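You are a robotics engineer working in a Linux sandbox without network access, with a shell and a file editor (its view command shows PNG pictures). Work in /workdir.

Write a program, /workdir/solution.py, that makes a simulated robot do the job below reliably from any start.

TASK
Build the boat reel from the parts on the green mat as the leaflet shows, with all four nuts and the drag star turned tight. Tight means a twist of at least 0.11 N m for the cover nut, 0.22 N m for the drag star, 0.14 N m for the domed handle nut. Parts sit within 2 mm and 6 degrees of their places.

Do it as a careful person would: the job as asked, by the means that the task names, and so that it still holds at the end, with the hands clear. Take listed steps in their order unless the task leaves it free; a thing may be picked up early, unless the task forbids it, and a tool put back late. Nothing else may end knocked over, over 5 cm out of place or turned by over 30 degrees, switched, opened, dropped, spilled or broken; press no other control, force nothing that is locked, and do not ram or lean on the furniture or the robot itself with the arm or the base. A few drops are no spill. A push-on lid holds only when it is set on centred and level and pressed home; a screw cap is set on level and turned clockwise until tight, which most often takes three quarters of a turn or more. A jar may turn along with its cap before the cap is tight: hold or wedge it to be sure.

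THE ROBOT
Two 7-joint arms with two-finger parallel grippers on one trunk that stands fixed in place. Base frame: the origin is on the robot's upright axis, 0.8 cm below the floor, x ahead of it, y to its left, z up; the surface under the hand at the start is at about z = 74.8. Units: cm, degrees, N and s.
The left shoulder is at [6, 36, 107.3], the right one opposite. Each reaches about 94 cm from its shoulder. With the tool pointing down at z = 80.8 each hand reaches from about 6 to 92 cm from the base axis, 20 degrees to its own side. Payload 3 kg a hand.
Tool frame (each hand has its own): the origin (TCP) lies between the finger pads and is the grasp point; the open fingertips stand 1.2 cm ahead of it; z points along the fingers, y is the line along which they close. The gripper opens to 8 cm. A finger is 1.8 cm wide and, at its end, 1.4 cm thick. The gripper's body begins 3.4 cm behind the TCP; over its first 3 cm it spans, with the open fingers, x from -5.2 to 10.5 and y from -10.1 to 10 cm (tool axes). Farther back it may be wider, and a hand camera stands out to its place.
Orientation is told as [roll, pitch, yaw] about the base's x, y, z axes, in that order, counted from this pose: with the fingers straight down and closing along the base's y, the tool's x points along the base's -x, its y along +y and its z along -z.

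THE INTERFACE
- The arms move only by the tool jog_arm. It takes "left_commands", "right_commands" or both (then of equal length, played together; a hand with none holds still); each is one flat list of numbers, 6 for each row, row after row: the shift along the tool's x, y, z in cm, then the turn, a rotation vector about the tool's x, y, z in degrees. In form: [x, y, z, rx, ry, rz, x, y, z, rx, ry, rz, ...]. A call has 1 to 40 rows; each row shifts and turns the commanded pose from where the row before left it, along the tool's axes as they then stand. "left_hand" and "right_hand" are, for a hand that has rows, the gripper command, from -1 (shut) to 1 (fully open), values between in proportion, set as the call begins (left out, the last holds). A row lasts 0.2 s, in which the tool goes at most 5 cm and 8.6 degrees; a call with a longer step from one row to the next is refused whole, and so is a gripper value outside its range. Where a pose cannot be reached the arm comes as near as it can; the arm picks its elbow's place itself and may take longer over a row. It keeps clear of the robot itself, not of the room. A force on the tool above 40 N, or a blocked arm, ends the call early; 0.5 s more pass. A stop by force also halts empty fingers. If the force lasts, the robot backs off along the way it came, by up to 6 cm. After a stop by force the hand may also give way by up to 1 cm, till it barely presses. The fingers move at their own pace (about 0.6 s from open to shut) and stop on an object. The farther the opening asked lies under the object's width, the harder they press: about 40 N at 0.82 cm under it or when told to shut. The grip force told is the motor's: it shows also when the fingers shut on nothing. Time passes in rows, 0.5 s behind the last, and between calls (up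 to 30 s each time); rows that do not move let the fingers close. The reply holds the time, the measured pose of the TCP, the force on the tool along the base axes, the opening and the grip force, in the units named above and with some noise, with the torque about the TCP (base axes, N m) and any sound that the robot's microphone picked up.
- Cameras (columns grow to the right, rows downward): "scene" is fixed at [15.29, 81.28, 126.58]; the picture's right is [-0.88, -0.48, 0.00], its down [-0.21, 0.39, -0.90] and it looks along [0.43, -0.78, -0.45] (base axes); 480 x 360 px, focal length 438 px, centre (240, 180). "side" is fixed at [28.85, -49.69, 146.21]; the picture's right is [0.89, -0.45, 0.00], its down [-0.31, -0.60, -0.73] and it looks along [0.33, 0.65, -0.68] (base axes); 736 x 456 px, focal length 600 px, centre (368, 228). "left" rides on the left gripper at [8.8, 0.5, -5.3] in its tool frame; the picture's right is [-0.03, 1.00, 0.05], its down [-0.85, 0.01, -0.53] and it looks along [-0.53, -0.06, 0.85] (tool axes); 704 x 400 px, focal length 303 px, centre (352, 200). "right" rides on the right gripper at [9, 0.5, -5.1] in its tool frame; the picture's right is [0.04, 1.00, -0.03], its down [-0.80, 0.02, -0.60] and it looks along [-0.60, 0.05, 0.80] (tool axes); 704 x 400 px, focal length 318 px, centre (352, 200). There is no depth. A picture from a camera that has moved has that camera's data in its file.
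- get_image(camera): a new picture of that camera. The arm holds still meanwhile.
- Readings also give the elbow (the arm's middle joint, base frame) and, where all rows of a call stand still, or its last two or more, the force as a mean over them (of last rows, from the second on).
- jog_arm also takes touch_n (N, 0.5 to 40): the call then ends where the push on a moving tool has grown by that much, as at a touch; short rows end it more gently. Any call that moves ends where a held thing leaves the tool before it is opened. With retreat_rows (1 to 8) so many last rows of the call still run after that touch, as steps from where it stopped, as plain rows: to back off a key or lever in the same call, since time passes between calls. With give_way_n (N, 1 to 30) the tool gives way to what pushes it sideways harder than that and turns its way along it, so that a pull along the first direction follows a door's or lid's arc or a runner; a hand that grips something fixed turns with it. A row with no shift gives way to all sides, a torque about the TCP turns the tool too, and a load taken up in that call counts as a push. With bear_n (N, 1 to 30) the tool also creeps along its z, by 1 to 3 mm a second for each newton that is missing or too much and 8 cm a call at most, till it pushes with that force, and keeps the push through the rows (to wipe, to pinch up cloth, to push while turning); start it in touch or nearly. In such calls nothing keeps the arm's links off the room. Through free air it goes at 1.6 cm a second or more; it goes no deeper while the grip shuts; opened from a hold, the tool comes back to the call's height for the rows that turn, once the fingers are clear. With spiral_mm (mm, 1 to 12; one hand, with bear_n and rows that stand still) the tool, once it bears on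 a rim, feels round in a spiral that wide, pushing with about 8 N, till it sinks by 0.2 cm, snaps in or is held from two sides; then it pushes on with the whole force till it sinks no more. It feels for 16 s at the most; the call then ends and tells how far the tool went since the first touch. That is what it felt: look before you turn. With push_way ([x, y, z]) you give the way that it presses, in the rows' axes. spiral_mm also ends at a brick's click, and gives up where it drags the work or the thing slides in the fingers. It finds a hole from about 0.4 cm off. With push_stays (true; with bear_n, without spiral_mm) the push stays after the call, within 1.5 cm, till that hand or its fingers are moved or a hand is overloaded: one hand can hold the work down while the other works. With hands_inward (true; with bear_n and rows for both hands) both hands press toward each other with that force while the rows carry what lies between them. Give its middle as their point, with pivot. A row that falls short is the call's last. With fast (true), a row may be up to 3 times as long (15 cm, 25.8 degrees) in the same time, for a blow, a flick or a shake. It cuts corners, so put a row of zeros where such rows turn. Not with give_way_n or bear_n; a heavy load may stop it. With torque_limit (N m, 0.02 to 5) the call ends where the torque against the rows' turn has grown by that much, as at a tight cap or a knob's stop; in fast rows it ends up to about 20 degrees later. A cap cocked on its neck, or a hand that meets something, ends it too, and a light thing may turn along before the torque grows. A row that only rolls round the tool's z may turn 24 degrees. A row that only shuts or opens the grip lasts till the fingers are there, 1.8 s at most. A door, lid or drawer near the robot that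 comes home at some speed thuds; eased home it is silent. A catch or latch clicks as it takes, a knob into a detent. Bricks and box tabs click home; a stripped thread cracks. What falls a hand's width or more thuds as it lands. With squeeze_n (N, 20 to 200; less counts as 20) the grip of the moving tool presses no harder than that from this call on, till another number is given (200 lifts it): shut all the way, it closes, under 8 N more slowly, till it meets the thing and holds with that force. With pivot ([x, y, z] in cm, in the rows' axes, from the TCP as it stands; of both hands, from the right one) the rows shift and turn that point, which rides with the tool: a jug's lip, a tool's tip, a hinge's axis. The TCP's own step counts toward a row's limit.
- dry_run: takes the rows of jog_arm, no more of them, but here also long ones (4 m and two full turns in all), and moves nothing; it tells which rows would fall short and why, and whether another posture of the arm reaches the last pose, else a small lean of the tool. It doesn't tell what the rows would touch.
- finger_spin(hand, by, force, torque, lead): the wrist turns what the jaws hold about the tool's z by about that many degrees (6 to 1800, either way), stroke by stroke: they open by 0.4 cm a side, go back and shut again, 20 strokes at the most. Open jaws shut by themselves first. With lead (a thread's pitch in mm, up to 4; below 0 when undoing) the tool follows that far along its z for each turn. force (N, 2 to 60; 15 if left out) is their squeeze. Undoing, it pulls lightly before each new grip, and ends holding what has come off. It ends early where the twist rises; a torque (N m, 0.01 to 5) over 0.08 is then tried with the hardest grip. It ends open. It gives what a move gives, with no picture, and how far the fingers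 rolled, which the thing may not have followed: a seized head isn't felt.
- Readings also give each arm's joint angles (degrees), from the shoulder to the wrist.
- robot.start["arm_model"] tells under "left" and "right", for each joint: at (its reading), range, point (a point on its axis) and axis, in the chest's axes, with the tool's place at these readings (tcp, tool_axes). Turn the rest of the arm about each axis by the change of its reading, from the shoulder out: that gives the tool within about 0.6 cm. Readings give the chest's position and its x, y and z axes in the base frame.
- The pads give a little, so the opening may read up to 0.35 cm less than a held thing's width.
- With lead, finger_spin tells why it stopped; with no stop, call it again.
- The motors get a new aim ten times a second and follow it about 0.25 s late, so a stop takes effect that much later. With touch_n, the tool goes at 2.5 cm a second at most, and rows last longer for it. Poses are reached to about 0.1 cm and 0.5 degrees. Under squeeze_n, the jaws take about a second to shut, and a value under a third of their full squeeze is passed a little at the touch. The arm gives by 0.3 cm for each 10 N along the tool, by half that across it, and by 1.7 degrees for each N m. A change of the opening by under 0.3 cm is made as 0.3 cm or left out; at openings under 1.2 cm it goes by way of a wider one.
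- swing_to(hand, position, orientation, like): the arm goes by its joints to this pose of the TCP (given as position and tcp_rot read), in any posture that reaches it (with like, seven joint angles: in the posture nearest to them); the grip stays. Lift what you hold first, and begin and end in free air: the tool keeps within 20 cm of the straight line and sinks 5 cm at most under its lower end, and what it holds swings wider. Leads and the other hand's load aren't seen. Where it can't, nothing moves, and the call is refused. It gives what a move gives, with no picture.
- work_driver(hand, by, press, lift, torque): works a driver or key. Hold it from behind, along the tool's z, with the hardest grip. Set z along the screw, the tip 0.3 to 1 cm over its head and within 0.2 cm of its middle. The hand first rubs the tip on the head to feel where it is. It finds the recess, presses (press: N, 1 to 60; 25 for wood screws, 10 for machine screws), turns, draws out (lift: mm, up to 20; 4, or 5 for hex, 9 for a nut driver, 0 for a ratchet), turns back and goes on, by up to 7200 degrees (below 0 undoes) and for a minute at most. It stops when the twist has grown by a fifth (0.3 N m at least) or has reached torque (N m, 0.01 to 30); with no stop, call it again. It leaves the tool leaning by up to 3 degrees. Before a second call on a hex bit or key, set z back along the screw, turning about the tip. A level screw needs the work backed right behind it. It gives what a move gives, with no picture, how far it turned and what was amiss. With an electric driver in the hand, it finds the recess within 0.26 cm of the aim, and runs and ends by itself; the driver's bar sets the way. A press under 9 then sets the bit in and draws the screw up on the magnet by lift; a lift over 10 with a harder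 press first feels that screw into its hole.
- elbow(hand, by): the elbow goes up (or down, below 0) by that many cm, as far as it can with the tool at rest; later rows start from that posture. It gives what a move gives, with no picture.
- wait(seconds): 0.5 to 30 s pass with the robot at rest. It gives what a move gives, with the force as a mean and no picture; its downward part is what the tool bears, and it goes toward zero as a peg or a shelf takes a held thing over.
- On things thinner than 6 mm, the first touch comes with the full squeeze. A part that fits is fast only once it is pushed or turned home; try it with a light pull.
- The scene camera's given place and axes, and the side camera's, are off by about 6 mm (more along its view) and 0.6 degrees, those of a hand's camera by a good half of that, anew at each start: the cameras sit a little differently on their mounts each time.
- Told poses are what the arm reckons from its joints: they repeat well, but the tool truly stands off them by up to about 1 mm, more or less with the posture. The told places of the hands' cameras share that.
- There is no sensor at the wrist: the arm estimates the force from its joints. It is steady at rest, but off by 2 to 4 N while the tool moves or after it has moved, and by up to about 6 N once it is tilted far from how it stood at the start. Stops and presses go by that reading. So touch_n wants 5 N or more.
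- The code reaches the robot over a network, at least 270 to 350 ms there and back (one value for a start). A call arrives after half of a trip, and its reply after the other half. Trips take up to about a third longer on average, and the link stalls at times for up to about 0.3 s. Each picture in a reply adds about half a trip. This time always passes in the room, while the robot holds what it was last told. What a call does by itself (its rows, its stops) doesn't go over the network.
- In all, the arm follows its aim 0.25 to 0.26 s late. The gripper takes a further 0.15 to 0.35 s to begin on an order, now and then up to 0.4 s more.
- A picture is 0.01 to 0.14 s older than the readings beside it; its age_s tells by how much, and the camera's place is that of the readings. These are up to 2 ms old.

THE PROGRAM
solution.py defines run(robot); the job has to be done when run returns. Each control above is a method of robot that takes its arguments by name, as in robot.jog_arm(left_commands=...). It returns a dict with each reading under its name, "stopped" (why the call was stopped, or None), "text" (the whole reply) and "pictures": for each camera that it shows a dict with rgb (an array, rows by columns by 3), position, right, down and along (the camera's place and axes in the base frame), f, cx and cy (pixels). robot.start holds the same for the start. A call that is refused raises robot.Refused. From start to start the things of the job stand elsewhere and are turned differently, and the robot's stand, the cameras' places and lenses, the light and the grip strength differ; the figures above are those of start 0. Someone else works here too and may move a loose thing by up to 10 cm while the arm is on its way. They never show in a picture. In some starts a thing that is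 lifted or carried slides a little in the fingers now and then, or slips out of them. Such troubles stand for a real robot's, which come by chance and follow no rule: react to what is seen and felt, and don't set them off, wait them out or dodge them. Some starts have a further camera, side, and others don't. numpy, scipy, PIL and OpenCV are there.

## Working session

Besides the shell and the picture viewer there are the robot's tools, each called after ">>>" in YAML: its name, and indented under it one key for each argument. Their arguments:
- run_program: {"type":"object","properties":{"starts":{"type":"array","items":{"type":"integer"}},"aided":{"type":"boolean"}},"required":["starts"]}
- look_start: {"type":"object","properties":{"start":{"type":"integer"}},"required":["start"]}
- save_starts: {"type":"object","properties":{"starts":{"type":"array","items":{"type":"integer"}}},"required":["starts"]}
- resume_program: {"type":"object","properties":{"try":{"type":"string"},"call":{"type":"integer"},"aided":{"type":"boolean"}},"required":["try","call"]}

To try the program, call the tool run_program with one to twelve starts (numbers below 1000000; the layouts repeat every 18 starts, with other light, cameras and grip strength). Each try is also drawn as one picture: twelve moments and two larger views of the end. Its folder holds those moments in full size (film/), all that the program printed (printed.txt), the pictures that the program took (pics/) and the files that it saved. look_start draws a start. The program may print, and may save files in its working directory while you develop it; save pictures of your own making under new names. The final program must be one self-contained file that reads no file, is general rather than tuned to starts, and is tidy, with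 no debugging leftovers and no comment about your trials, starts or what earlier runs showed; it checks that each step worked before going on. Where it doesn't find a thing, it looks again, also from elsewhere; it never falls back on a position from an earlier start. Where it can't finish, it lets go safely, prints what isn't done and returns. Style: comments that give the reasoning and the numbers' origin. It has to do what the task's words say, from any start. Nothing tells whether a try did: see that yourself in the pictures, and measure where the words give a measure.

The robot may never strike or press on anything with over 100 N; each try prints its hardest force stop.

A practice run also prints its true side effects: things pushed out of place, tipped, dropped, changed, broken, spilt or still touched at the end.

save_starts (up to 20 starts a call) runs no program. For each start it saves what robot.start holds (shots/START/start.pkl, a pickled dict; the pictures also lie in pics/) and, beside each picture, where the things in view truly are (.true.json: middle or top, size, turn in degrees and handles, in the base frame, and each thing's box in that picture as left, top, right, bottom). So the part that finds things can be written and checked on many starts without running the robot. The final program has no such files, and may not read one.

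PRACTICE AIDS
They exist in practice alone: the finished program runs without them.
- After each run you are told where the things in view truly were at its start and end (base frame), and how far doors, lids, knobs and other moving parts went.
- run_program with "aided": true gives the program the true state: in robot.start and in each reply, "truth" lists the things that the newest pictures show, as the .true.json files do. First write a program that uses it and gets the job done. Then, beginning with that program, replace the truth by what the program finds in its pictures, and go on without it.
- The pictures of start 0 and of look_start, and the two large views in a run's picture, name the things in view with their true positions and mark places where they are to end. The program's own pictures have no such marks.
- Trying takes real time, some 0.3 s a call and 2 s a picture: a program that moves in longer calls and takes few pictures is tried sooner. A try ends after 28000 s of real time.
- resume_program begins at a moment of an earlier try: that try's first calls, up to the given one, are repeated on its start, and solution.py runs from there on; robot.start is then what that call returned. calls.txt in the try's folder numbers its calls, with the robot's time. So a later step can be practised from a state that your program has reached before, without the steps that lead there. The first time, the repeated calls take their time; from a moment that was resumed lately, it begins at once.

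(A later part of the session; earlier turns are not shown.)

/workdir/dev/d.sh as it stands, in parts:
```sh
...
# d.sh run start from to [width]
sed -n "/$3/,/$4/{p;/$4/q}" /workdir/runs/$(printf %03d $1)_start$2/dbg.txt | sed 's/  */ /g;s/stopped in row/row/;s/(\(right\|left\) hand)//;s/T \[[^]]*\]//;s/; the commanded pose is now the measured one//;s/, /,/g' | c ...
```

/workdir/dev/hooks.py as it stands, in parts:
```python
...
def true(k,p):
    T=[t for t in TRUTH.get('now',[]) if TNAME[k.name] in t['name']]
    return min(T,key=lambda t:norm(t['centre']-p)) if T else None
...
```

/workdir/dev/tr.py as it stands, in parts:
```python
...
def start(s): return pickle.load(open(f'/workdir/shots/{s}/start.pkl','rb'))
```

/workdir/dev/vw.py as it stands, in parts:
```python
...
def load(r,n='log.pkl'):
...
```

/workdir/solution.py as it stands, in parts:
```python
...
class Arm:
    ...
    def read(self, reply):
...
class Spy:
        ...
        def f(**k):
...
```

```bash
cd /workdir; cat dev/hooks.py dev/res.py; cat src/40_arm.py; for s in 136 139 140 141; do echo $s; for h in l r; do grep -E "\] $h .*hand': -1.0" runs/042_start$s/dbg.txt | sed 's/.* w //' | awk '{s+=$2;n++} END{print s/n, n}'; done; done
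```

```text
# ======== development hooks ========
import ctypes,resource
cv2.setNumThreads(1); LIBC=ctypes.CDLL('libc.so.6')
import pickle,time,os,sys,traceback,io,zlib,glob
np.set_printoptions(suppress=True,precision=2,linewidth=200)
LOG=[]; TRUTH={}; NCALL=[0]; VERBOSE=[False]; TAG=['']; CK={}; T0=time.time(); BB=[]
STD=('stops so far','time_s','left_','right_','chest','left joints','right joints','taken')
def extra(r): return [l for l in r['text'].split('\n') if not l.startswith(STD)]
class Spy:
    def __init__(s,robot): s._r=robot; s._a=None; s.start=robot.start; s.Refused=robot.Refused; s.note(robot.start)
    def note(s,r):
        if r.get('truth'):
            TRUTH['now']=r['truth']
    def __getattr__(s,n):
        def f(**k):
            NCALL[0]+=1
            r=getattr(s._r,n)(**k); s.note(r); s.last=r
            a=k.get('hand') or (getattr(s,'_a',None) if n=='wait' else 'left' if 'left_commands' in k else 'right' if 'right_commands' in k else None)
            s._a=a or s._a
            if a and n not in ('dry_run','elbow'):
                o={x:y for x,y in k.items() if 'commands' not in x and x!='hand'}
                say(f'  [{NCALL[0]}]',n if n!='jog_arm' else '',a[0],{x:(round(y,2) if isinstance(y,float) else y) for x,y in o.items()} or '',r[a+'_position'],r[a+'_tcp_rot'],'F',r[a+'_force'],'T',r[a+'_ft_torque'],'w',r[a+'_gripper_width'],r[a+'_grip_force'],' | '.join(extra(r)).replace("the force on the tool changed by as much as was asked; the commanded pose now lies on the row's line, as far along as the tool got",'TOUCH'))
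            return r
        return f
def say(*a):
    with open('dbg.txt','a') as f: print(*a,file=f)
    if VERBOSE[0]: print(*a)
def look(self):
    p=dict(self.picture()); v=View(p,self.camera,self.opening); v.id=len(LOG)
    by=[f.name for f in traceback.extract_stack()[-4:-1]]
    p.update(arm=self.name,p=v.tool.p,R=v.tool.R,w=self.opening,tag='survey' if 'survey' in by else by[-1]+' '+TAG[0],call=NCALL[0],truth=TRUTH.get('now'),by=by)
    os.makedirs('views',exist_ok=True); cv2.imwrite('views/%d.png'%v.id,p['rgb']); p['rgb']=None; LOG.append(p); LIBC.malloc_trim(0)
    return v
Arm.look=look
TNAME={'bearing':'bearing','spool':'spool','bridge':'gear bridge','ratchet wheel':'ratchet','pinion':'pinion gear','drive gear':'brass drive gear','drag disc':'carbon','pressure plate':'pressure','gear cover':'gear cover','cover nut':'cover nut','spacer sleeve':'sleeve','drag star':'drag star','handle':'twin grip','handle nut':'domed'}
def true(k,p):
    T=[t for t in TRUTH.get('now',[]) if TNAME[k.name] in t['name']]
    return min(T,key=lambda t:norm(t['centre']-p)) if T else None
def vs(k,b,R=np.eye(3)):
    t=true(k,b.pose.p)
    return '' if not t else 'err %s t%d'%((np.r_[b.middle[:2],b.skin[:,2].min()]+(k is STAR)*.24*heading(t['yaw'])-(*t['centre'][:2],t['foot_top_z'][0]))@R,t['tilt'])
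def named():
    N={}
    for n,v in list(globals().items()):
        if isinstance(v,(type,Kind,Shape)) and getattr(v,'__module__',None)==Kind.__module__: N[n]=v
        if isinstance(v,Kind): N[n+'.shape']=v.shape; N[n+'.fallen']=v.fallen; N.update({f'{n}.{i}':h for i,h in enumerate(v.holds)})
    return N
def dumps(x):
    ids={id(v):n for n,v in named().items()}
    class P(pickle.Pickler):
        def persistent_id(s,o): return 'robot' if isinstance(o,Spy) else 'none' if isinstance(o,View) else ids.get(id(o))
    f=io.BytesIO(); P(f).dump(x); return zlib.compress(f.getvalue(),1)
def loads(d,robot):
    N=dict(named(),robot=robot,none=None)
    class U(pickle.Unpickler):
        def persistent_load(s,n): return N[n]
    return U(io.BytesIO(zlib.decompress(d))).load()
def resume(robot,n,call):
    d=open(f'/workdir/runs/{n[0]:03d}_start{n[1]}/ck/{call}','rb').read(); NCALL[0]=call; x=loads(d,robot); BB[:]=x[:1]; return x
def debug(w,*a):
    if w in('found','sighted'):
        k,sc,b=a; say(' ',w,len(LOG)-1,k.name,'%.2f'%sc,b.pose.p,'t%.0f'%b.pose.tilt,vs(k,b)); LOG[-1].setdefault('fit',[]).append((w,k.name,b.pose.p,b.pose.R,b.scale))
    elif w=='gripped':
        k,arm,v,b,g=a; say('  gripped',v.id,k.name,'%.2f'%match(b,[v]),'w %.2f'%(arm.opening-g.width),'load',arm.load.pose.p-g.pose.inverse().p,vs(k,b,v.tool.R)); LOG[-1].setdefault('fit',[]).append((w,k.name,b.pose.p,b.pose.R,b.scale))
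    elif w=='held':
        k,arm,v,h,b,o=a; m0,m1=match(h,[v],o),match(b,[v],o)
        say(*(('  SLID',v.id,k.name,'%.2f %.2f'%(m0,m1),(b.pose.p-h.pose.p)@v.tool.R,(rotvec_of(b.pose.R@h.pose.R.T)@v.tool.R).round(1),'old',vs(k,h,v.tool.R),'new',vs(k,b,v.tool.R)) if b is not h else ('  held',v.id,k.name,'%.2f'%m0,vs(k,h,v.tool.R)))); LOG[-1].setdefault('fit',[]).append((w,k.name,b.pose.p,b.pose.R,b.scale))
    elif w=='frame':
        f,g=a; say('  frame',f.pose.p-g.pose.p,'%.2f'%(f.pose.yaw-g.pose.yaw))
    elif w=='felt':
        p,arm,f,o,r=a; say('  felt',p.kind.name,o,f.local((arm.pose*arm.load.pose).p)-(*p.seat[:2],0),'to %.2f'%r,'w %.2f'%arm.opening)
    elif w=='placed':
        p,V,f=a; k=p.kind; b=f[2]; say('  placed',V[0].id,k.name,'%.2f rise %.2f lean %.1f'%(*f[:2],b.pose.tilt),vs(k,b))
        for v in V: LOG[v.id].setdefault('fit',[]).append((w,k.name,b.pose.p,b.pose.R,b.scale))
    elif w=='checkpoint':
        B,name,*more=a; BB[:]=[B]; os.makedirs('ck',exist_ok=True); open('ck/%d'%NCALL[0],'wb').write(dumps((B,*more))); dump(); say('CHECKPOINT',name,NCALL[0],'%ds cpu %ds %dMB'%(time.time()-T0,time.process_time(),resource.getrusage(0).ru_maxrss/1024))
    elif w=='move':
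        p,m=a; TAG[0]=p.kind.name; say('MOVE',p.kind.name,m and (m.arm.name,'cost %.1f tilt %d rake %.1f yaw %d stroke %d'%(m.cost,m.grip.tilt,m.grip.rake,m.yaw,m.stroke)))
    else: say(w,*a)
def dump():
    pickle.dump(LOG,open('log.pkl','wb'))
    for B in BB: pickle.dump(dict(arms={a.name:dict(error=np.r_[a.camera.correction.p,rotvec_of(a.camera.correction.R)],frame=a.frame and (a.frame.pose.p,a.frame.pose.R,a.frame.scale),more=dict(white=a.camera.white)) for a in B.arms},truth=B.robot.start.get('truth')),open('state.pkl','wb'))
_d0=debug
def debug(w,*a):
    if w=='candidates':
        F=sorted([f for f in a[1] if f[1]],key=lambda f:-f[0])[:5]; say('  cand',a[0].name,*['%.2f %s t%d lo%.1f;'%(s,b.middle[:2].round(1),b.pose.tilt,b.skin[:,2].min()-BB[0].level) for s,b in F])
    elif w=='lies':
        say('  lies',a[0].name,[v.id for v in a[1]],*['%d %.2f t%d lo%.1f;'%(e,s,b.pose.tilt,b.skin[:,2].min()-BB[0].level) for e,s,b in a[2]],a[2] and vs(a[0],max(a[2],key=lambda f:f[0])[2]))
    else: _d0(w,*a)
def run(robot):
    robot=Spy(robot); B=resume(robot,*RES)[0]; i=[p.done for p in B.parts].index(False)
    for p in B.parts:
        if not hasattr(p,'searches'): p.searches=0; p.inspected=None
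    for p in B.parts: p.margin=0.12
    try:
        for part in B.parts[i:i+COUNT]: persist(B,mount,part); print('done',part.kind.name,NCALL[0])
    except Failed as e: print('GAVE UP',e)
    finally: dump()
_resume=resume
def resume(*a):
    x=_resume(*a); B=x[0]; g=B.ground
    if not hasattr(g,'off_side'): cs=cv2.boxPoints(cv2.minAreaRect(np.argwhere(g.off_mat<=0)[:,::-1].astype(np.int32))); g.off_side=g.outside(np.vstack([cs,cs-80*B.frame.pose.R[:2,0]]))
    return x
# ---------------------------------------------------------------- one arm

DOWN = np.diag([-1.0, 1.0, -1.0])  # tool axes at roll = pitch = yaw = 0
STILL = [0.0] * 6
# Lengths from robot.start["arm_model"]: shoulder to elbow, elbow to wrist, and from the wrist
# to the TCP along and across the tool; the forearm's roll axis is 12.1 degrees off its length.
UPPER_ARM, FOREARM, WRIST_ALONG, WRIST_ACROSS, FOREARM_SKEW = 32.66, 39.28, 20.7, 8.8, 12.1


def tool_axes(yaw, tilt=0.0):
    """Fingers down, turned by yaw, then tilted about the closing line toward the camera's side."""
    return about_z(yaw) @ DOWN @ turn([0, tilt, 0])


class Arm:
    """Moves one arm to poses in the base frame and keeps its latest readings."""

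    def __init__(self, robot, name):
        self.robot, self.name, self.side = robot, name, 1 if name == 'left' else -1
        self.shoulder = np.add(robot.start['chest position'], robot.start['arm_model'][name]['point'][0])
        self.roll_range = robot.start['arm_model'][name]['range'][6]
        self.read(robot.start)
        self.aim = self.pose  # the commanded pose, from which jog_arm counts
        picture = robot.start['pictures'].get(name) or self.picture()
        self.camera = Camera(self.pose.inverse() * told_pose(picture))
        self.load = None  # the held part's body, in the tool frame
        self.frame = None  # the reel's frame as this arm's camera places it

    def read(self, reply):
        def own(key):
            return np.array(reply[f'{self.name}_{key}'], float)

        R = Rotation.from_euler('xyz', own('tcp_rot'), degrees=True).as_matrix() @ DOWN
        self.pose, self.force, self.torque = Pose(own('position'), R), own('force'), own('ft_torque')
        self.opening, self.grip_force = float(own('gripper_width')), float(own('grip_force'))
        self.joints, self.elbow = own('joint angles'), own('elbow')
        return reply

    def picture(self):
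        return self.robot.get_image(camera=self.name)['pictures'][self.name]

    def look(self):
        return View(self.picture(), self.camera, self.opening)

    def posture(self, tool):
        """With the elbow up: the wrist's place, its bend (joint 6) and its roll (joint 7)."""
        z, forearm = tool.R[:, 2], unit((tool.p - self.shoulder) * (1, 1, 0))
        for _ in range(5):
            out = unit(forearm - z * (forearm @ z))
            wrist = tool.p - WRIST_ALONG * z - WRIST_ACROSS * out
            reach, line = norm(wrist - self.shoulder), unit(wrist - self.shoulder)
            cosine = (reach ** 2 + FOREARM ** 2 - UPPER_ARM ** 2) / (2 * reach * FOREARM)
            dip = math.acos(np.clip(cosine, -1, 1)) + math.radians(FOREARM_SKEW)
            forearm = unit(forearm + 3 * (line * math.cos(dip) - unit(UP - line * line[2]) * math.sin(dip)))
        bend = math.degrees(math.acos(np.clip(forearm @ z, -1, 1))) * np.sign(np.cross(z, out) @ np.cross(line, UP))
        roll = -self.side * math.degrees(math.atan2(out @ tool.R[:, 1], -out @ tool.R[:, 0]))
        middle = np.mean(self.roll_range)
        return wrist, bend, middle + wrap(roll - middle)

    def spare(self, tool):
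        """How far the pose keeps off the arm's limits: 0 just within them, 1 at ease."""
        wrist, bend, roll = self.posture(tool)
        return min(UPPER_ARM + FOREARM - 0.5 - norm(wrist - self.shoulder), (norm((wrist - self.shoulder)[:2]) - 21) / 2,
                   (bend - 6) / 4, 166 - bend, (roll - self.roll_range[0] - 6) / 6, (self.roll_range[1] - 6 - roll) / 6)

    def strain(self, tool):
        """A cost that grows toward the arm's limits."""
        spare = self.spare(tool)
        return 1.5 / spare if spare > 0.1 else np.inf

    def between(self, a, b, step=4.0, twist=7.5):
        """Poses from a (not included) to b, rolling the way round that joint 7 allows."""
        lean = rotvec_of(swing(a.R[:, 2], b.R[:, 2]))
        expected = (self.side * (self.posture(a)[2] - self.posture(b)[2])
                    + azimuth(a.p - self.shoulder) - azimuth(b.p - self.shoulder))
        roll = expected + wrap(rotvec_of((turn(lean) @ a.R).T @ b.R)[2] - expected)
        n = max(1, math.ceil(max(norm(b.p - a.p) / step, math.hypot(norm(lean), roll) / twist)))
        return [Pose(a.p + (b.p - a.p) * t, turn(lean * t) @ a.R @ about_z(roll * t))
                for t in np.arange(1, n + 1) / n]

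    def jog(self, rows, opening=None, **options):
        if opening is not None:
            options[self.name + '_hand'] = float(np.clip(opening / 4 - 1, -1, 1))
        options[self.name + '_commands'] = [float(x) for row in rows for x in row]
        return self.read(self.robot.jog_arm(**options))

    def follow(self, poses, rest=0, **options):
        """Runs through the poses, then rests for some rows. False if it stopped or fell short."""
        poses = list(poses) + [poses[-1]] * rest
        for first in range(0, len(poses), 40):
            rows = []
            for pose in poses[first:first + 40]:
                # jog_arm keeps two decimals; what a row loses by that is made up in the next.
                step = self.aim.inverse() * pose
                rows.append(np.round([*step.p, *rotvec_of(step.R)], 2))
                self.aim = self.aim * Pose(rows[-1][:3], turn(rows[-1][3:]))
            reply = self.jog(rows, **options)
            miss = self.aim.inverse() * self.pose
            if reply['stopped'] or 'out of reach' in reply['text'] or norm(miss.p) > 1.2:
                self.aim = self.pose
                if 'left the tool' in reply['text']:
                    self.jog([STILL] * 3)  # once the fingers stand, their opening tells
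                    self.check_load()
                return False
        return True

    def go(self, goal, step=4.0, **options):
        return self.follow(self.between(self.aim, goal, step), **options)

    def shift(self, way, step=4.0, **options):
        return self.go(self.aim.moved(way), step, **options)

    def corrected(self, goal):
        """The aim for a goal, allowing for how far friction leaves the tool behind its aim."""
        return Pose(self.aim.p + goal.p - self.pose.p, goal.R @ self.pose.R.T @ self.aim.R)

    def steer(self, goal, step=1.0, **options):
        return self.go(self.corrected(goal), step, **options)

    def grip(self, opening):
        """Sets the opening and waits till the fingers stand."""
        self.jog([STILL] * 3, opening=opening)
        for _ in range(5):
            before = self.opening
            if abs(before - opening) < 0.1 or (opening == 0 and self.grip_force > 20):
                break
            self.jog([STILL] * 2)
            if abs(self.opening - before) < 0.03:
                break

    def spiral(self, force, width):
        """Lets the arm feel round for the hole under the held part, and push it in with that force."""
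        self.jog([STILL] * 5, bear_n=force, spiral_mm=10 * width, push_way=[float(x) for x in -UP @ self.aim.R])
        self.aim = self.pose

    def check_load(self, width=0.6):
        """The fingers close when they lose a part; on the reel only as far as the post or shaft that it was on."""
        if self.load and self.opening < width - 0.3:
            self.load = None
            raise Lost('it slipped out of the fingers')

    def lift_elbow(self):
        """The elbow drifts sideways as the arm works; poses repeat best with it on top."""
        across = unit(np.cross(UP, self.posture(self.pose)[0] - self.shoulder))
        if abs((self.elbow - self.shoulder) @ across) > 7:
            try:
                self.read(self.robot.elbow(hand=self.name, by=15))
            except self.robot.Refused:
                pass


136
139
140
141awk: cmd. line:1: fatal: division by zero attempted
awk: cmd. line:1: fatal: division by zero attempted
awk: cmd. line:1: fatal: division by zero attempted
awk: cmd. line:1: fatal: division by zero attempted
awk: cmd. line:1: fatal: division by zero attempted
awk: cmd. line:1: fatal: division by zero attempted
awk: cmd. line:1: fatal: division by zero attempted
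awk: cmd. line:1: fatal: division by zero attempted
```

```bash
cd /workdir; for r in runs/042_* runs/031_*; do echo $r $(for h in l r; do grep -E "\] +$h .*hand': -1.0" $r/dbg.txt | sed 's/.* w //' | awk '$2>10{s+=$2;n++} END{printf "%.1f(%d) ", s/(n+1e-9), n}'; done); done; grep -n "CHECKPOINT" runs/042_start139/dbg.txt | tail -3; awk '/^MOVE handle nut/{f=1} f' runs/042_start139/dbg.txt | sed 's/  */ /g;s/stopped in row/row/;s/(\(right\|left\) hand)//;s/; the commanded pose is now the measured one//;s/, /,/g' | cut -c1-150 | tail -50 | grep -v "^ stroke" | head -12; python3 -c "
import json,glob
d=json.load(open(glob.glob('shots/0/*true.json')[0] if glob.glob('shots/0/*true.json') else glob.glob('shots/0/pics/*true.json')[0]))
print([x for x in (d if isinstance(d,list) else d['things']) if 'domed' in x['name']])"
```

```text
runs/042_start136 23.8(94) 23.9(25)
runs/042_start137 33.9(118) 0.0(0)
runs/042_start138 29.8(111) 29.8(4)
runs/042_start139 20.9(126) 20.8(4)
runs/042_start140 27.0(110) 26.6(22)
runs/042_start141 24.6(20) 25.0(140)
runs/042_start142 37.9(115) 36.8(9)
runs/042_start148 42.8(52) 42.9(54)
runs/042_start149 39.0(7) 38.8(107)
runs/042_start150 27.0(2) 26.9(120)
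runs/042_start152 32.0(18) 31.8(62)
runs/042_start153 36.0(92) 35.4(24)
runs/031_start100 27.9(99) 27.9(19)
runs/031_start101 28.9(107) 0.0(0)
runs/031_start102 39.8(108) 40.0(5)
runs/031_start103 23.9(109) 23.9(4)
runs/031_start104 29.9(96) 29.5(21)
runs/031_start105 29.5(16) 29.9(130)
runs/031_start106 42.0(102) 40.8(9)
runs/031_start107 24.0(80) 23.7(54)
runs/031_start108 29.8(112) 29.9(6)
runs/031_start109 25.9(113) 26.0(5)
runs/031_start110 35.2(20) 34.8(81)
runs/031_start111 36.9(106) 35.9(8)
1071:CHECKPOINT 13 1058 3835s cpu 823s 330MB
1131:CHECKPOINT 14 1101 4297s cpu 836s 330MB
1172:CHECKPOINT 15 1138 4368s cpu 841s 330MB
 [1175] l {'left_hand': -0.33} [71.61,11.22,90.42] [-0.1,0.2,62.7] F [0.8,0.9,-1.9] T [-0.16,0.01,0.0] w 2.67 0.0 
 [1176] l {'left_hand': -1.0} [71.69,11.3,90.43] [-0.1,-0.1,162.3] F [0.5,2.6,-2.0] T [0.12,0.05,0.05] w 1.87 21.2 
 [1177] l {'left_hand': -0.33} [71.62,11.18,90.38] [0.0,0.1,62.2] F [1.8,1.3,-2.5] T [-0.07,0.1,0.21] w 2.67 0.1 
 [1178] l {'torque_limit': 0.15,'left_hand': -1.0} [71.64,11.21,90.44] [0.0,0.1,32.7] F [1.3,-0.6,-0.8] T [0.02,0.08,0.09] w 1.85 21.1 
 [1179] l {'left_hand': -0.33} [71.66,11.23,90.45] [0.4,0.1,62.9] F [2.2,1.9,-0.2] T [-0.22,0.24,-0.01] w 2.65 0.0 
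 [1180] l {'left_hand': -1.0} [71.68,11.31,90.41] [-0.1,-0.1,162.4] F [0.9,2.5,-2.4] T [-0.03,-0.01,0.09] w 1.87 21.1 
 [1181] l {'left_hand': -0.33} [71.61,11.26,90.33] [0.2,0.2,62.9] F [0.8,0.3,-1.2] T [-0.07,0.1,0.08] w 2.67 0.1 
 [1182] l {'torque_limit': 0.15,'left_hand': -1.0} [71.63,11.2,90.4] [-0.1,0.3,32.7] F [1.9,0.4,-1.4] T [-0.08,0.27,0.25] w 1.85 20.5 
 [1183] l {'left_hand': -0.33} [71.66,11.25,90.41] [0.4,0.3,62.7] F [1.2,-0.1,-1.4] T [-0.01,0.06,0.33] w 2.65 0.0 
 [1184] l {'left_hand': -1.0} [71.65,11.34,90.44] [-0.1,-0.3,162.5] F [2.0,2.9,-0.3] T [-0.27,0.31,0.18] w 1.86 21.0 
 [1185] l {'left_hand': -0.33} [71.63,11.27,90.41] [0.0,0.2,63.0] F [2.9,-1.7,-1.4] T [0.14,0.31,0.19] w 2.65 0.0 
 [1186] l {'torque_limit': 0.15,'left_hand': -1.0} [71.65,11.2,90.45] [0.2,0.3,32.4] F [1.5,1.1,-1.3] T [-0.31,0.25,0.14] w 1.85 20.9 
[{'name': 'domed handle nut', 'centre': [52.2, -14.0, 75.6], 'size': [2.0, 2.0, 1.5], 'yaw': -11.0, 'tilt': 0, 'foot_top_z': [74.8, 76.3], 'box': [394, 400, 410, 417]}]
```

```bash
cd /workdir; for s in 136 148; do tail -22 runs/042_start$s/dbg.txt | sed 's/  */ /g;s/stopped in row/row/;s/(\(right\|left\) hand)//;s/; the commanded pose is now the measured one//;s/, /,/g' | cut -c1-150 | grep -v "^ stroke"; done
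```

```text
 [597] r {'torque_limit': 0.15,'right_hand': -1.0} [57.91,8.22,88.78] [0.0,0.2,-159.4] F [-0.5,1.3,-0.5] T [-0.15,-0.02,0.01] w 1.83 23.7 row 12 : the
 [598] r {'torque_limit': 0.15,'right_hand': -1.0} [57.91,8.23,88.78] [0.0,0.2,-175.1] F [1.4,-0.9,-2.2] T [0.06,0.22,0.0] w 1.83 24.0 
 [599] r {'right_hand': -0.33} [57.99,8.17,88.76] [-0.2,0.0,-144.9] F [0.5,-0.4,-0.4] T [-0.03,-0.03,-0.07] w 2.73 0.1 
 [600] r {'right_hand': -1.0} [57.97,8.2,88.84] [0.1,0.0,-45.5] F [1.0,-0.7,0.3] T [-0.04,0.09,0.07] w 1.86 23.5 
 [601] r {'right_hand': -0.33} [57.91,8.22,88.73] [0.4,-0.1,-144.8] F [0.6,-0.6,-1.6] T [0.06,0.19,0.03] w 2.64 0.0 
 [602] r {'torque_limit': 0.15,'right_hand': -1.0} [57.91,8.22,88.86] [0.1,-0.3,-148.8] F [0.5,1.0,-0.7] T [-0.09,-0.04,-0.11] w 1.86 23.8 row 6 : the
 [603] r {'torque_limit': 0.15,'right_hand': -1.0} [57.92,8.22,88.85] [0.0,0.1,-152.7] F [1.7,1.1,-1.5] T [-0.32,0.06,-0.08] w 1.86 24.7 row 6 : the t
 [604] r {'torque_limit': 0.15,'right_hand': -1.0} [57.93,8.23,88.85] [0.0,0.2,-164.8] F [0.0,-1.0,-1.3] T [0.07,-0.13,-0.18] w 1.83 23.8 row 12 : the
 [605] r {'right_hand': -0.33} [57.9,8.23,88.85] [0.2,0.2,-144.9] F [1.2,0.4,0.0] T [-0.05,0.16,-0.13] w 2.73 0.0 
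 [606] r {'right_hand': -1.0} [57.94,8.18,88.81] [-0.1,0.0,104.8] F [-0.6,-1.7,-0.5] T [-0.11,-0.04,-0.15] w 1.83 23.7 
 [607] r {'right_hand': -0.32} [57.94,8.18,88.81] [-0.1,0.0,104.8] F [0.2,1.3,-1.0] T [-0.12,-0.01,-0.19] w 2.73 0.1 
 [608] r [57.96,8.19,91.31] [-0.1,0.0,104.8] F [1.6,1.0,-1.4] T [-0.13,0.09,-0.04] w 2.73 0.0 
 [610] r [57.98,8.18,98.32] [-0.1,0.0,104.8] F [-0.1,0.6,-1.6] T [-0.09,-0.08,-0.14] w 2.73 0.1 
 placed 151 handle nut 0.70 rise 0.05 lean 1.3 
 [612] r [40.68,-60.21,107.38] [0.0,0.1,-34.9] F [0.3,0.2,-1.3] T [-0.08,0.01,-0.09] w 2.73 0.0 
 [580] r {'right_hand': -0.33} [58.94,20.35,87.97] [-0.1,0.4,-135.3] F [-1.3,-1.0,0.0] T [0.08,-0.21,0.1] w 2.72 0.1 
 [581] r {'right_hand': -1.0} [58.89,20.37,87.91] [0.0,-0.2,-35.6] F [-1.6,-4.9,0.0] T [0.16,-0.12,0.34] w 1.71 43.0 
 [582] r {'right_hand': -0.33} [59.0,20.38,87.94] [0.1,0.0,-135.4] F [-0.3,-2.9,0.1] T [0.37,-0.05,0.17] w 2.7 0.1 
 [583] r {'right_hand': -1.0} [58.87,20.38,87.89] [0.1,-0.4,-35.5] F [-0.4,-2.9,1.0] T [0.13,-0.15,0.3] w 1.71 43.1 
 [584] r {'right_hand': -0.33} [58.97,20.35,87.92] [0.1,0.4,-135.3] F [-1.3,-1.9,0.1] T [0.25,-0.3,0.21] w 2.7 0.0 
 [585] r {'torque_limit': 0.15,'right_hand': -1.0} [59.01,20.32,87.86] [0.0,0.3,-136.0] F [-0.5,-0.9,0.5] T [0.25,-0.39,0.01] w 1.73 43.4 row 4 : the 
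 [586] r {'torque_limit': 0.15,'right_hand': -1.0} [59.01,20.32,87.86] [0.0,0.4,-135.9] F [-1.4,-3.0,0.1] T [0.25,-0.23,0.21] w 1.73 42.8 row 3 : the 
 [587] r {'torque_limit': 0.15,'right_hand': -1.0} [59.02,20.33,87.86] [0.0,-0.1,-136.9] F [-0.3,-2.6,0.6] T [0.12,-0.1,0.04] w 1.73 42.4 row 4 : the 
 [588] r {'right_hand': -0.33} [59.02,20.33,87.86] [0.0,-0.1,-136.0] F [-0.8,-2.3,0.3] T [0.22,-0.25,0.14] w 2.74 0.0 
 [589] r {'right_hand': -1.0} [59.0,20.27,87.84] [0.0,-0.1,114.2] F [-0.4,-4.6,0.0] T [0.22,-0.29,0.14] w 1.73 43.2 
 [590] r {'right_hand': -0.34} [58.99,20.3,87.87] [0.0,0.0,114.2] F [-1.0,-1.9,0.1] T [0.22,-0.31,0.11] w 2.62 0.1 
 [591] r [58.99,20.3,90.38] [0.0,-0.1,114.2] F [-0.8,-2.4,0.3] T [0.23,-0.24,0.22] w 2.62 0.2 
 [593] r [58.99,20.29,97.39] [0.0,0.0,114.2] F [-0.9,-1.8,0.9] T [0.17,-0.18,0.17] w 2.62 0.1 
 placed 151 handle nut 0.65 rise -0.00 lean 2.5 
 [595] r [40.83,-60.2,107.17] [-0.2,0.2,-34.8] F [-1.2,-1.2,-0.3] T [0.03,-0.29,0.21] w 2.62 0.0 
```

```bash
cd /workdir; cat > dev/x_twist.py <<'E'
def run(robot):
    H='right'; pos=[0.]
    def J(rz,n,hand,**o):
        r=robot.jog_arm(**{H+'_commands':[0,0,0,0,0,0]+[0,0,0,0,0,rz/n]*n,H+'_hand':hand},**o)
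        pos[0]=(y0-r[H+'_tcp_rot'][2]+40)%360-40
        return r
    y0=robot.start[H+'_tcp_rot'][2]
    def to(a):
        d=a-pos[0]; J(d,int(abs(d)/22)+1,-0.33)
    def Y():
        r=robot.get_image(camera=H)
        t=[t for t in r['truth'] if 'domed' in t['name']]
        return t[0]['yaw'] if t else None
    r=robot.get_image(camera=H); print([t for t in r['truth'] if 'domed' in t['name']])
    strong=abs(robot.start[H+'_position'][1]-20.3)<1
    def undo():
        to(60); J(-30,2,-1,squeeze_n=200); to(0); return Y()
    def trial(name,f):
        a=undo(); x=f(); p=pos[0]; to(pos[0]); print(name,a,'->',Y(),'hand %.0f'%p,x[H+'_grip_force'],(x['stopped'] or '')[:30])
    for s in ([20,27,35,200] if strong else [200]):
        trial(f'slow {s}',lambda:J(58,39,-1,squeeze_n=s))
        trial(f'plain {s}',lambda:(J(0,4,-1,squeeze_n=s),J(132,6,-1))[1])
        if s in (20,200):
            for k in range(2): to(0); J(0,4,-1); J(242,11,-1); to(pos[0]); print('  again',Y())
            for k in range(2): to(0); J(0,4,-1); J(225,9,-1,fast=True); to(pos[0]); print('  fast',Y())
            try: to(0); J(0,4,-1); J(210,3,-1,fast=True); to(pos[0]); print('  faster',Y())
            except robot.Refused as e: print(e)
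    for t in (0.06,0.1,0.14,0.18,0.22):
        trial(f'limit {t}',lambda:(J(0,3,-1),J(50,39,-1,torque_limit=t))[1])
    for t in (0.14,0.2,0.4):
        a=undo(); to(100); r=robot.finger_spin(hand=H,by=360,force=60,torque=t,lead=0.1); pos[0]=(y0-r[H+'_tcp_rot'][2]+40)%360-40
        print('spin',t,a,'->',Y(),[l for l in r['text'].split('\n') if not l.startswith(('stops so far','time_s','left_','right_','chest','left joints','right joints','taken'))])
E
cp dev/x_twist.py solution.py
```

```text
(no output)
```

>>> resume_program:
  try: "042_start148"
  call: 584
  aided: true

```text
start 148: the program ran to its end; ended at 2013 s after 168 calls; force stops 0; side effects: the hand isn't clear of boat handle; picture: runs/043_start148/film.png
truly, at the start (base frame, cm): red sealed bearing middle [75.6, 18.2, 73.6], turned -35.0 degrees; boat reel spool middle [74.3, 7.8, 76.8], turned -77.0 degrees; gear bridge middle [39.7, 40.1, 76.6], turned 67.0 degrees; pinion gear middle [53.2, 6.9, 73.9], turned -139.0 degrees; dark ratchet wheel middle [77.5, -0.4, 75.2], turned -79.0 degrees; brass drive gear middle [44.8, 25.2, 73.6], turned -78.0 degrees; carbon drag disc middle [70.3, -2.0, 75.1], turned 113.0 degrees; pressure plate middle [44.2, 17.1, 73.6], turned -40.0 degrees; gear cover middle [56.1, 40.5, 74.9], turned 93.0 degrees; white spacer sleeve middle [52.2, 24.9, 73.9], turned 104.0 degrees; twin grip handle middle [47.1, 3.4, 74.6], turned 2.0 degrees; cover nut middle [60.9, 7.4, 73.7], turned 147.0 degrees; cover nut middle [73.5, 24.9, 73.7], turned -91.0 degrees; cover nut middle [59.4, 29.0, 73.7], turned -78.0 degrees; drag star middle [52.2, 14.2, 73.6], turned -93.0 degrees; domed handle nut middle [55.5, -4.7, 73.8], turned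 80.0 degrees
truly, at the end (base frame, cm): red sealed bearing middle [61.4, 20.8, 75.9], turned 5.0 degrees; boat reel spool middle [61.4, 20.8, 79.0], turned 160.0 degrees; gear bridge middle [61.4, 20.8, 83.9], turned -79.0 degrees; pinion gear middle [61.4, 20.8, 81.6], turned -66.0 degrees; dark ratchet wheel middle [59.0, 20.3, 81.0], turned 52.0 degrees; brass drive gear middle [59.0, 20.3, 81.7], turned -105.0 degrees; carbon drag disc middle [59.0, 20.3, 82.3], turned 102.0 degrees; pressure plate middle [59.0, 20.3, 82.8], turned -27.0 degrees; gear cover middle [61.4, 20.8, 82.6], turned -78.0 degrees; white spacer sleeve middle [59.0, 20.3, 84.0], turned 84.0 degrees; twin grip handle middle [59.0, 20.3, 87.4], turned -80.0 degrees; cover nut middle [65.4, 21.6, 83.9], turned 160.0 degrees; cover nut middle [59.0, 24.1, 83.9], turned 66.0 degrees; cover nut middle [60.4, 16.9, 83.9], turned 23.0 degrees; drag star middle [59.1, 20.1, 85.3], turned -70.0 degrees; domed handle nut middle [59.0, 20.3, 87.3], turned 60.0 degrees
[{'name': 'domed handle nut', 'centre': [59.0, 20.3, 87.3], 'size': [1.8, 1.8, 1.4], 'yaw': 59.0, 'tilt': 0, 'foot_top_z': [86.6, 88.0]}]
slow 20 60.0 -> 60.0 hand 58 20.7 
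plain 20 62.0 -> 62.0 hand 132 16.5 
  again 62.0
  again 62.0
  fast 62.0
  fast 62.0
row 2 steps farther than a row can; nothing moved
slow 27 90.0 -> 87.0 hand 58 23.8 
plain 27 116.0 -> 80.0 hand 132 24.6 
slow 35 110.0 -> 82.0 hand 58 33.5 
plain 35 112.0 -> 68.0 hand 132 35.1 
slow 200 95.0 -> 68.0 hand 58 42.8 
plain 200 95.0 -> 61.0 hand 131 42.8 
  again 59.0
  again 58.0
  fast 57.0
  fast 57.0
row 2 steps farther than a row can; nothing moved
limit 0.06 58.0 -> 58.0 hand -0 42.7 stopped in row 3 (right hand):
limit 0.1 58.0 -> 58.0 hand -0 42.5 stopped in row 3 (right hand):
limit 0.14 59.0 -> 59.0 hand 0 42.7 stopped in row 3 (right hand):
limit 0.18 61.0 -> 61.0 hand 0 43.0 stopped in row 3 (right hand):
limit 0.22 89.0 -> 68.0 hand 50 42.8 
spin 0.14 95.0 -> 90.0 ['fingers rolled: 2.0', 'strokes: 2', 'stopped: the twist at the wrist rose to the torque asked for']
spin 0.2 119.0 -> 85.0 ['fingers rolled: 22.0', 'strokes: 2', 'stopped: the twist at the wrist rose to the torque asked for']
spin 0.4 115.0 -> 60.0 ['fingers rolled: 360.0', 'strokes: 5']
```

```bash
cd /workdir; python3 - <<'E'
s=open('dev/x_twist.py').read()
s=s[:s.index('    def undo():')]+'''
    def undo(goal=125):
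        for k in range(12):
            y=Y()
            if y>goal-6: break
            d=min(goal-y+3,100)
            to(d+10); J(-d,int(d/22)+1,-1,squeeze_n=200); to(pos[0])
        to(0); return Y()
    for t in (0.02,0.04,0.06,0.08,0.1):
        out=[]
        for k in range(2):
            to(30); to(0); r=J(50,39,-0.33,torque_limit=t); out.append('rev %.0f'%pos[0])
            to(0); to(30); r=J(50,39,-0.33,torque_limit=t); out.append('same %.0f'%(pos[0]-30))
        print('air',t,out)
    for t in (0.06,0.1,0.14,0.18,0.22,0.26,0.3,0.36):
        out=[]
        for k in range(2):
            a=undo(); J(0,3,-1); J(10,5,-1); b=Y(); r=J(58,39,-1,torque_limit=t); p=pos[0]; to(p); out.append((a,b,Y(),round(p-10),bool(r['stopped'])))
        print('limit',t,out)
    a=undo(); J(0,3,-1)
    for k in range(24):
        T=[J(1,1,-1)[H+'_ft_torque'][2] for _ in range(3)]
        print(Y(),'%.0f'%pos[0],'%.2f'%(sum(T)/3),end=' | ')
    to(pos[0])
'''
open('solution.py','w').write(s)
E
```

```text
(no output)
```

>>> resume_program:
  try: "042_start148"
  call: 584
  aided: true

```text
start 148: the program ran to its end; ended at 2233 s after 378 calls; force stops 0; side effects: the hand isn't clear of boat handle; picture: runs/044_start148/film.png
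truly, at the start (base frame, cm): red sealed bearing middle [75.6, 18.2, 73.6], turned -35.0 degrees; boat reel spool middle [74.3, 7.8, 76.8], turned -77.0 degrees; gear bridge middle [39.7, 40.1, 76.6], turned 67.0 degrees; pinion gear middle [53.2, 6.9, 73.9], turned -139.0 degrees; dark ratchet wheel middle [77.5, -0.4, 75.2], turned -79.0 degrees; brass drive gear middle [44.8, 25.2, 73.6], turned -78.0 degrees; carbon drag disc middle [70.3, -2.0, 75.1], turned 113.0 degrees; pressure plate middle [44.2, 17.1, 73.6], turned -40.0 degrees; gear cover middle [56.1, 40.5, 74.9], turned 93.0 degrees; white spacer sleeve middle [52.2, 24.9, 73.9], turned 104.0 degrees; twin grip handle middle [47.1, 3.4, 74.6], turned 2.0 degrees; cover nut middle [60.9, 7.4, 73.7], turned 147.0 degrees; cover nut middle [73.5, 24.9, 73.7], turned -91.0 degrees; cover nut middle [59.4, 29.0, 73.7], turned -78.0 degrees; drag star middle [52.2, 14.2, 73.6], turned -93.0 degrees; domed handle nut middle [55.5, -4.7, 73.8], turned 80.0 degrees
truly, at the end (base frame, cm): boat reel spool middle [61.4, 20.8, 79.0], turned 160.0 degrees; gear bridge middle [61.4, 20.8, 83.9], turned -79.0 degrees; gear cover middle [61.4, 20.8, 82.6], turned -78.0 degrees; white spacer sleeve middle [59.0, 20.3, 84.0], turned 84.0 degrees; twin grip handle middle [59.0, 20.3, 87.4], turned -85.0 degrees; cover nut middle [65.4, 21.6, 83.9], turned 160.0 degrees; cover nut middle [59.0, 24.1, 83.9], turned 67.0 degrees; cover nut middle [60.4, 16.9, 83.9], turned 23.0 degrees; drag star middle [59.1, 20.1, 85.3], turned -70.0 degrees; domed handle nut middle [59.0, 20.3, 87.3], turned 71.0 degrees; boat reel parts board middle [72.6, 3.5, 74.3], turned -77.0 degrees; clicker gear middle [45.3, 60.4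, 73.5], turned -100.0 degrees; boat reel leaflet middle [93.4, 24.9, 86.8], turned -81.0 degrees; red spool shim middle [49.9, 54.9, 73.4], turned -51.0 degrees; guide roller middle [56.3, -13.6, 75.3], turned -99.0 degrees; cork brake pad middle [49.0, -12.5, 75.3], turned -99.0 degrees
[{'name': 'domed handle nut', 'centre': [59.0, 20.3, 87.3], 'size': [1.8, 1.8, 1.4], 'yaw': 59.0, 'tilt': 0, 'foot_top_z': [86.6, 88.0]}]
air 0.02 ['rev 2', 'same 11', 'rev 50', 'same 1']
air 0.04 ['rev 50', 'same 7', 'rev 17', 'same 3']
air 0.06 ['rev 2', 'same 50', 'rev 3', 'same 46']
air 0.08 ['rev 8', 'same 1', 'rev 1', 'same 50']
air 0.1 ['rev 3', 'same 50', 'rev 2', 'same 50']
limit 0.06 [(129.0, 119.0, 117.0, 2, True), (128.0, 119.0, 113.0, 6, True)]
limit 0.1 [(128.0, 118.0, 115.0, 3, True), (128.0, 118.0, 98.0, 20, True)]
limit 0.14 [(127.0, 118.0, 92.0, 26, True), (127.0, 118.0, 91.0, 27, True)]
limit 0.18 [(128.0, 118.0, 99.0, 18, True), (129.0, 119.0, 110.0, 10, True)]
limit 0.22 [(128.0, 119.0, 91.0, 27, True), (128.0, 118.0, 84.0, 35, True)]
limit 0.26 [(128.0, 118.0, 86.0, 32, True), (127.0, 117.0, 82.0, 36, True)]
limit 0.3 [(128.0, 118.0, 85.0, 33, True), (128.0, 119.0, 79.0, 39, True)]
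limit 0.36 [(128.0, 119.0, 76.0, 58, False), (127.0, 118.0, 79.0, 39, True)]
124.0 3 0.18 | 121.0 6 0.24 | 118.0 9 0.29 | 116.0 12 0.19 | 112.0 15 0.29 | 110.0 18 0.20 | 107.0 21 0.20 | 104.0 24 0.31 | 101.0 27 0.36 | 98.0 30 0.35 | 95.0 32 0.31 | 92.0 36 0.40 | 89.0 38 0.40 | 86.0 42 0.31 | 83.0 45 0.33 | 81.0 48 0.48 | 78.0 50 0.34 | 75.0 54 0.40 | 74.0 56 0.41 | 74.0 60 0.46 | 73.0 63 0.47 | 72.0 66 0.42 | 72.0 68 0.34 | 71.0 72 0.46 |
```

```bash
cd /workdir; python3 - <<'E'
s=open('dev/x_twist.py').read().replace("H='right'","H='left'")
s=s[:s.index('    def undo():')]+'''
    Y0=Y; b0=Y0()
    def Y(): return (Y0()-b0+100)%360-100
    def undo(goal=45):
        for k in range(12):
            y=Y()
            if y>goal-6: break
            d=min(goal-y+3,100)
            to(d+10); J(-d,int(d/22)+1,-1,squeeze_n=200); to(pos[0])
        to(0); return Y()
    for sp in (1.5,4,8,22):
        out=[]
        for k in range(5):
            to(60); to(0); r=J(44,int(44/sp),-1,torque_limit=0.154); out.append(round(pos[0])); to(pos[0])
        print('tight',sp,out,Y())
    for t in (0.1,0.14,0.18):
        out=[]
        for k in range(3):
            a=undo(); J(0,3,-1); J(10,5,-1); b=Y(); r=J(58,39,-1,torque_limit=t); p=pos[0]; to(p); out.append((a,b,Y(),round(p-10),bool(r['stopped'])))
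        print('limit',t,out)
    for k in range(2):
        a=undo(); J(242,11,-1); to(pos[0]); out=[a,Y()]
        for j in range(3): to(0); J(242,11,-1); to(pos[0]); out.append(Y())
        for j in range(2): to(0); J(225,9,-1,fast=True); to(pos[0]); out.append(Y())
        print('plain',out)
    for t in (0.1,0.14,0.14,0.17,0.2):
        a=undo(); to(100); r=robot.finger_spin(hand=H,by=360,force=60,torque=t,lead=0.1); pos[0]=(y0-r[H+'_tcp_rot'][2]+40)%360-40
        print('spin',t,a,'->',Y(),[l for l in r['text'].split('\\n') if not l.startswith(('stops so far','time_s','left_','right_','chest','left joints','right joints','taken'))])
    for sp in (4,8,22):
        out=[]; undo(240)
        for k in range(4):
            to(60); to(0); r=J(44,int(44/sp),-1,torque_limit=0.154); out.append(round(pos[0])); to(pos[0])
        print('loose',sp,out,Y())
'''
open('solution.py','w').write(s)
E
```

```text
(no output)
```

>>> resume_program:
  try: "042_start139"
  call: 1185
  aided: true

```text
start 139: the program ran to its end; ended at 4529 s after 550 calls; force stops 0; side effects: wind post0 tipped; wind post0 was pushed out of place; the hand isn't clear of boat bridge; picture: runs/045_start139/film.png
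truly, at the start (base frame, cm): red sealed bearing middle [48.8, 17.7, 75.5], turned 93.0 degrees; boat reel spool middle [84.3, 0.2, 78.8], turned -73.0 degrees; gear bridge middle [56.7, 26.4, 78.6], turned 101.0 degrees; pinion gear middle [64.0, 0.7, 75.7], turned -83.0 degrees; dark ratchet wheel middle [88.3, -8.0, 77.1], turned -73.0 degrees; brass drive gear middle [54.6, 1.9, 75.5], turned 135.0 degrees; carbon drag disc middle [80.8, -10.4, 77.0], turned -73.0 degrees; pressure plate middle [91.7, -17.0, 75.4], turned 27.0 degrees; gear cover middle [71.0, 34.4, 76.8], turned -39.0 degrees; white spacer sleeve middle [68.8, 1.5, 75.8], turned 19.0 degrees; twin grip handle middle [79.1, 22.7, 76.5], turned 168.0 degrees; cover nut middle [68.1, -21.1, 75.6], turned 100.0 degrees; cover nut middle [60.4, 14.1, 75.6], turned 147.0 degrees; cover nut middle [69.3, -1.9, 75.6], turned -51.0 degrees; drag star middle [61.7, 7.5, 75.5], turned 134.0 degrees; domed handle nut middle [64.1, -16.1, 75.7], turned -3.0 degrees
truly, at the end (base frame, cm): red sealed bearing middle [74.3, 11.9, 77.8], turned -115.0 degrees; boat reel spool middle [74.3, 11.9, 81.1], turned 5.0 degrees; gear bridge middle [74.3, 11.9, 86.2], turned -76.0 degrees; pinion gear middle [74.3, 11.9, 83.8], turned -32.0 degrees; dark ratchet wheel middle [71.8, 11.3, 83.2], turned -111.0 degrees; brass drive gear middle [71.8, 11.3, 83.9], turned -8.0 degrees; carbon drag disc middle [71.8, 11.3, 84.5], turned -69.0 degrees; pressure plate middle [71.8, 11.3, 85.0], turned -167.0 degrees; gear cover middle [74.3, 11.9, 84.9], turned -76.0 degrees; white spacer sleeve middle [71.8, 11.3, 86.3], turned -32.0 degrees; twin grip handle middle [71.8, 11.3, 89.9], turned -78.0 degrees; cover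 nut middle [71.6, 15.2, 86.2], turned -174.0 degrees; cover nut middle [73.5, 7.7, 86.2], turned 53.0 degrees; cover nut middle [78.4, 13.0, 86.2], turned 22.0 degrees; drag star middle [71.6, 11.4, 87.7], turned 155.0 degrees; domed handle nut middle [71.8, 11.3, 89.8], turned -179.0 degrees
[{'name': 'domed handle nut', 'centre': [71.8, 11.3, 89.8], 'size': [1.9, 1.9, 1.4], 'yaw': 89.0, 'tilt': 0, 'foot_top_z': [89.0, 90.5]}]
tight 1.5 [34, 1, 10, 2, 15] -1.0
tight 4 [36, 4, 25, 15, 30] -1.0
tight 8 [35, 44, 10, 11, 43] -2.0
tight 22 [3, 14, 11, 15, 13] -1.0
limit 0.1 [(4.0, 4.0, 4.0, 4, True), (45.0, 35.0, 26.0, 10, True), (48.0, 38.0, 26.0, 16, True)]
limit 0.14 [(48.0, 38.0, 36.0, 3, True), (48.0, 38.0, 29.0, 12, True), (48.0, 38.0, 23.0, 22, True)]
limit 0.18 [(47.0, 38.0, 26.0, 17, True), (48.0, 38.0, 16.0, 50, True), (45.0, 36.0, 13.0, 58, False)]
plain [44.0, 9.0, 8.0, 5.0, 5.0, 4.0, 2.0]
plain [49.0, 8.0, 7.0, 5.0, 4.0, 3.0, 1.0]
spin 0.1 5.0 -> 5.0 ['fingers rolled: 0.0', 'strokes: 2', 'stopped: the twist at the wrist rose to the torque asked for']
spin 0.14 41.0 -> 18.0 ['fingers rolled: 12.0', 'strokes: 2', 'stopped: the twist at the wrist rose to the torque asked for']
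spin 0.14 45.0 -> 18.0 ['fingers rolled: 22.0', 'strokes: 2', 'stopped: the twist at the wrist rose to the torque asked for']
spin 0.17 45.0 -> 15.0 ['fingers rolled: 21.0', 'strokes: 2', 'stopped: the twist at the wrist rose to the torque asked for']
spin 0.2 45.0 -> 8.0 ['fingers rolled: 360.0', 'strokes: 6']
loose 4 [34, 30, 33, 12] 133.0
loose 8 [20, 34, 44, 42] 103.0
loose 22 [44, 20, 44, 44] 92.0
```

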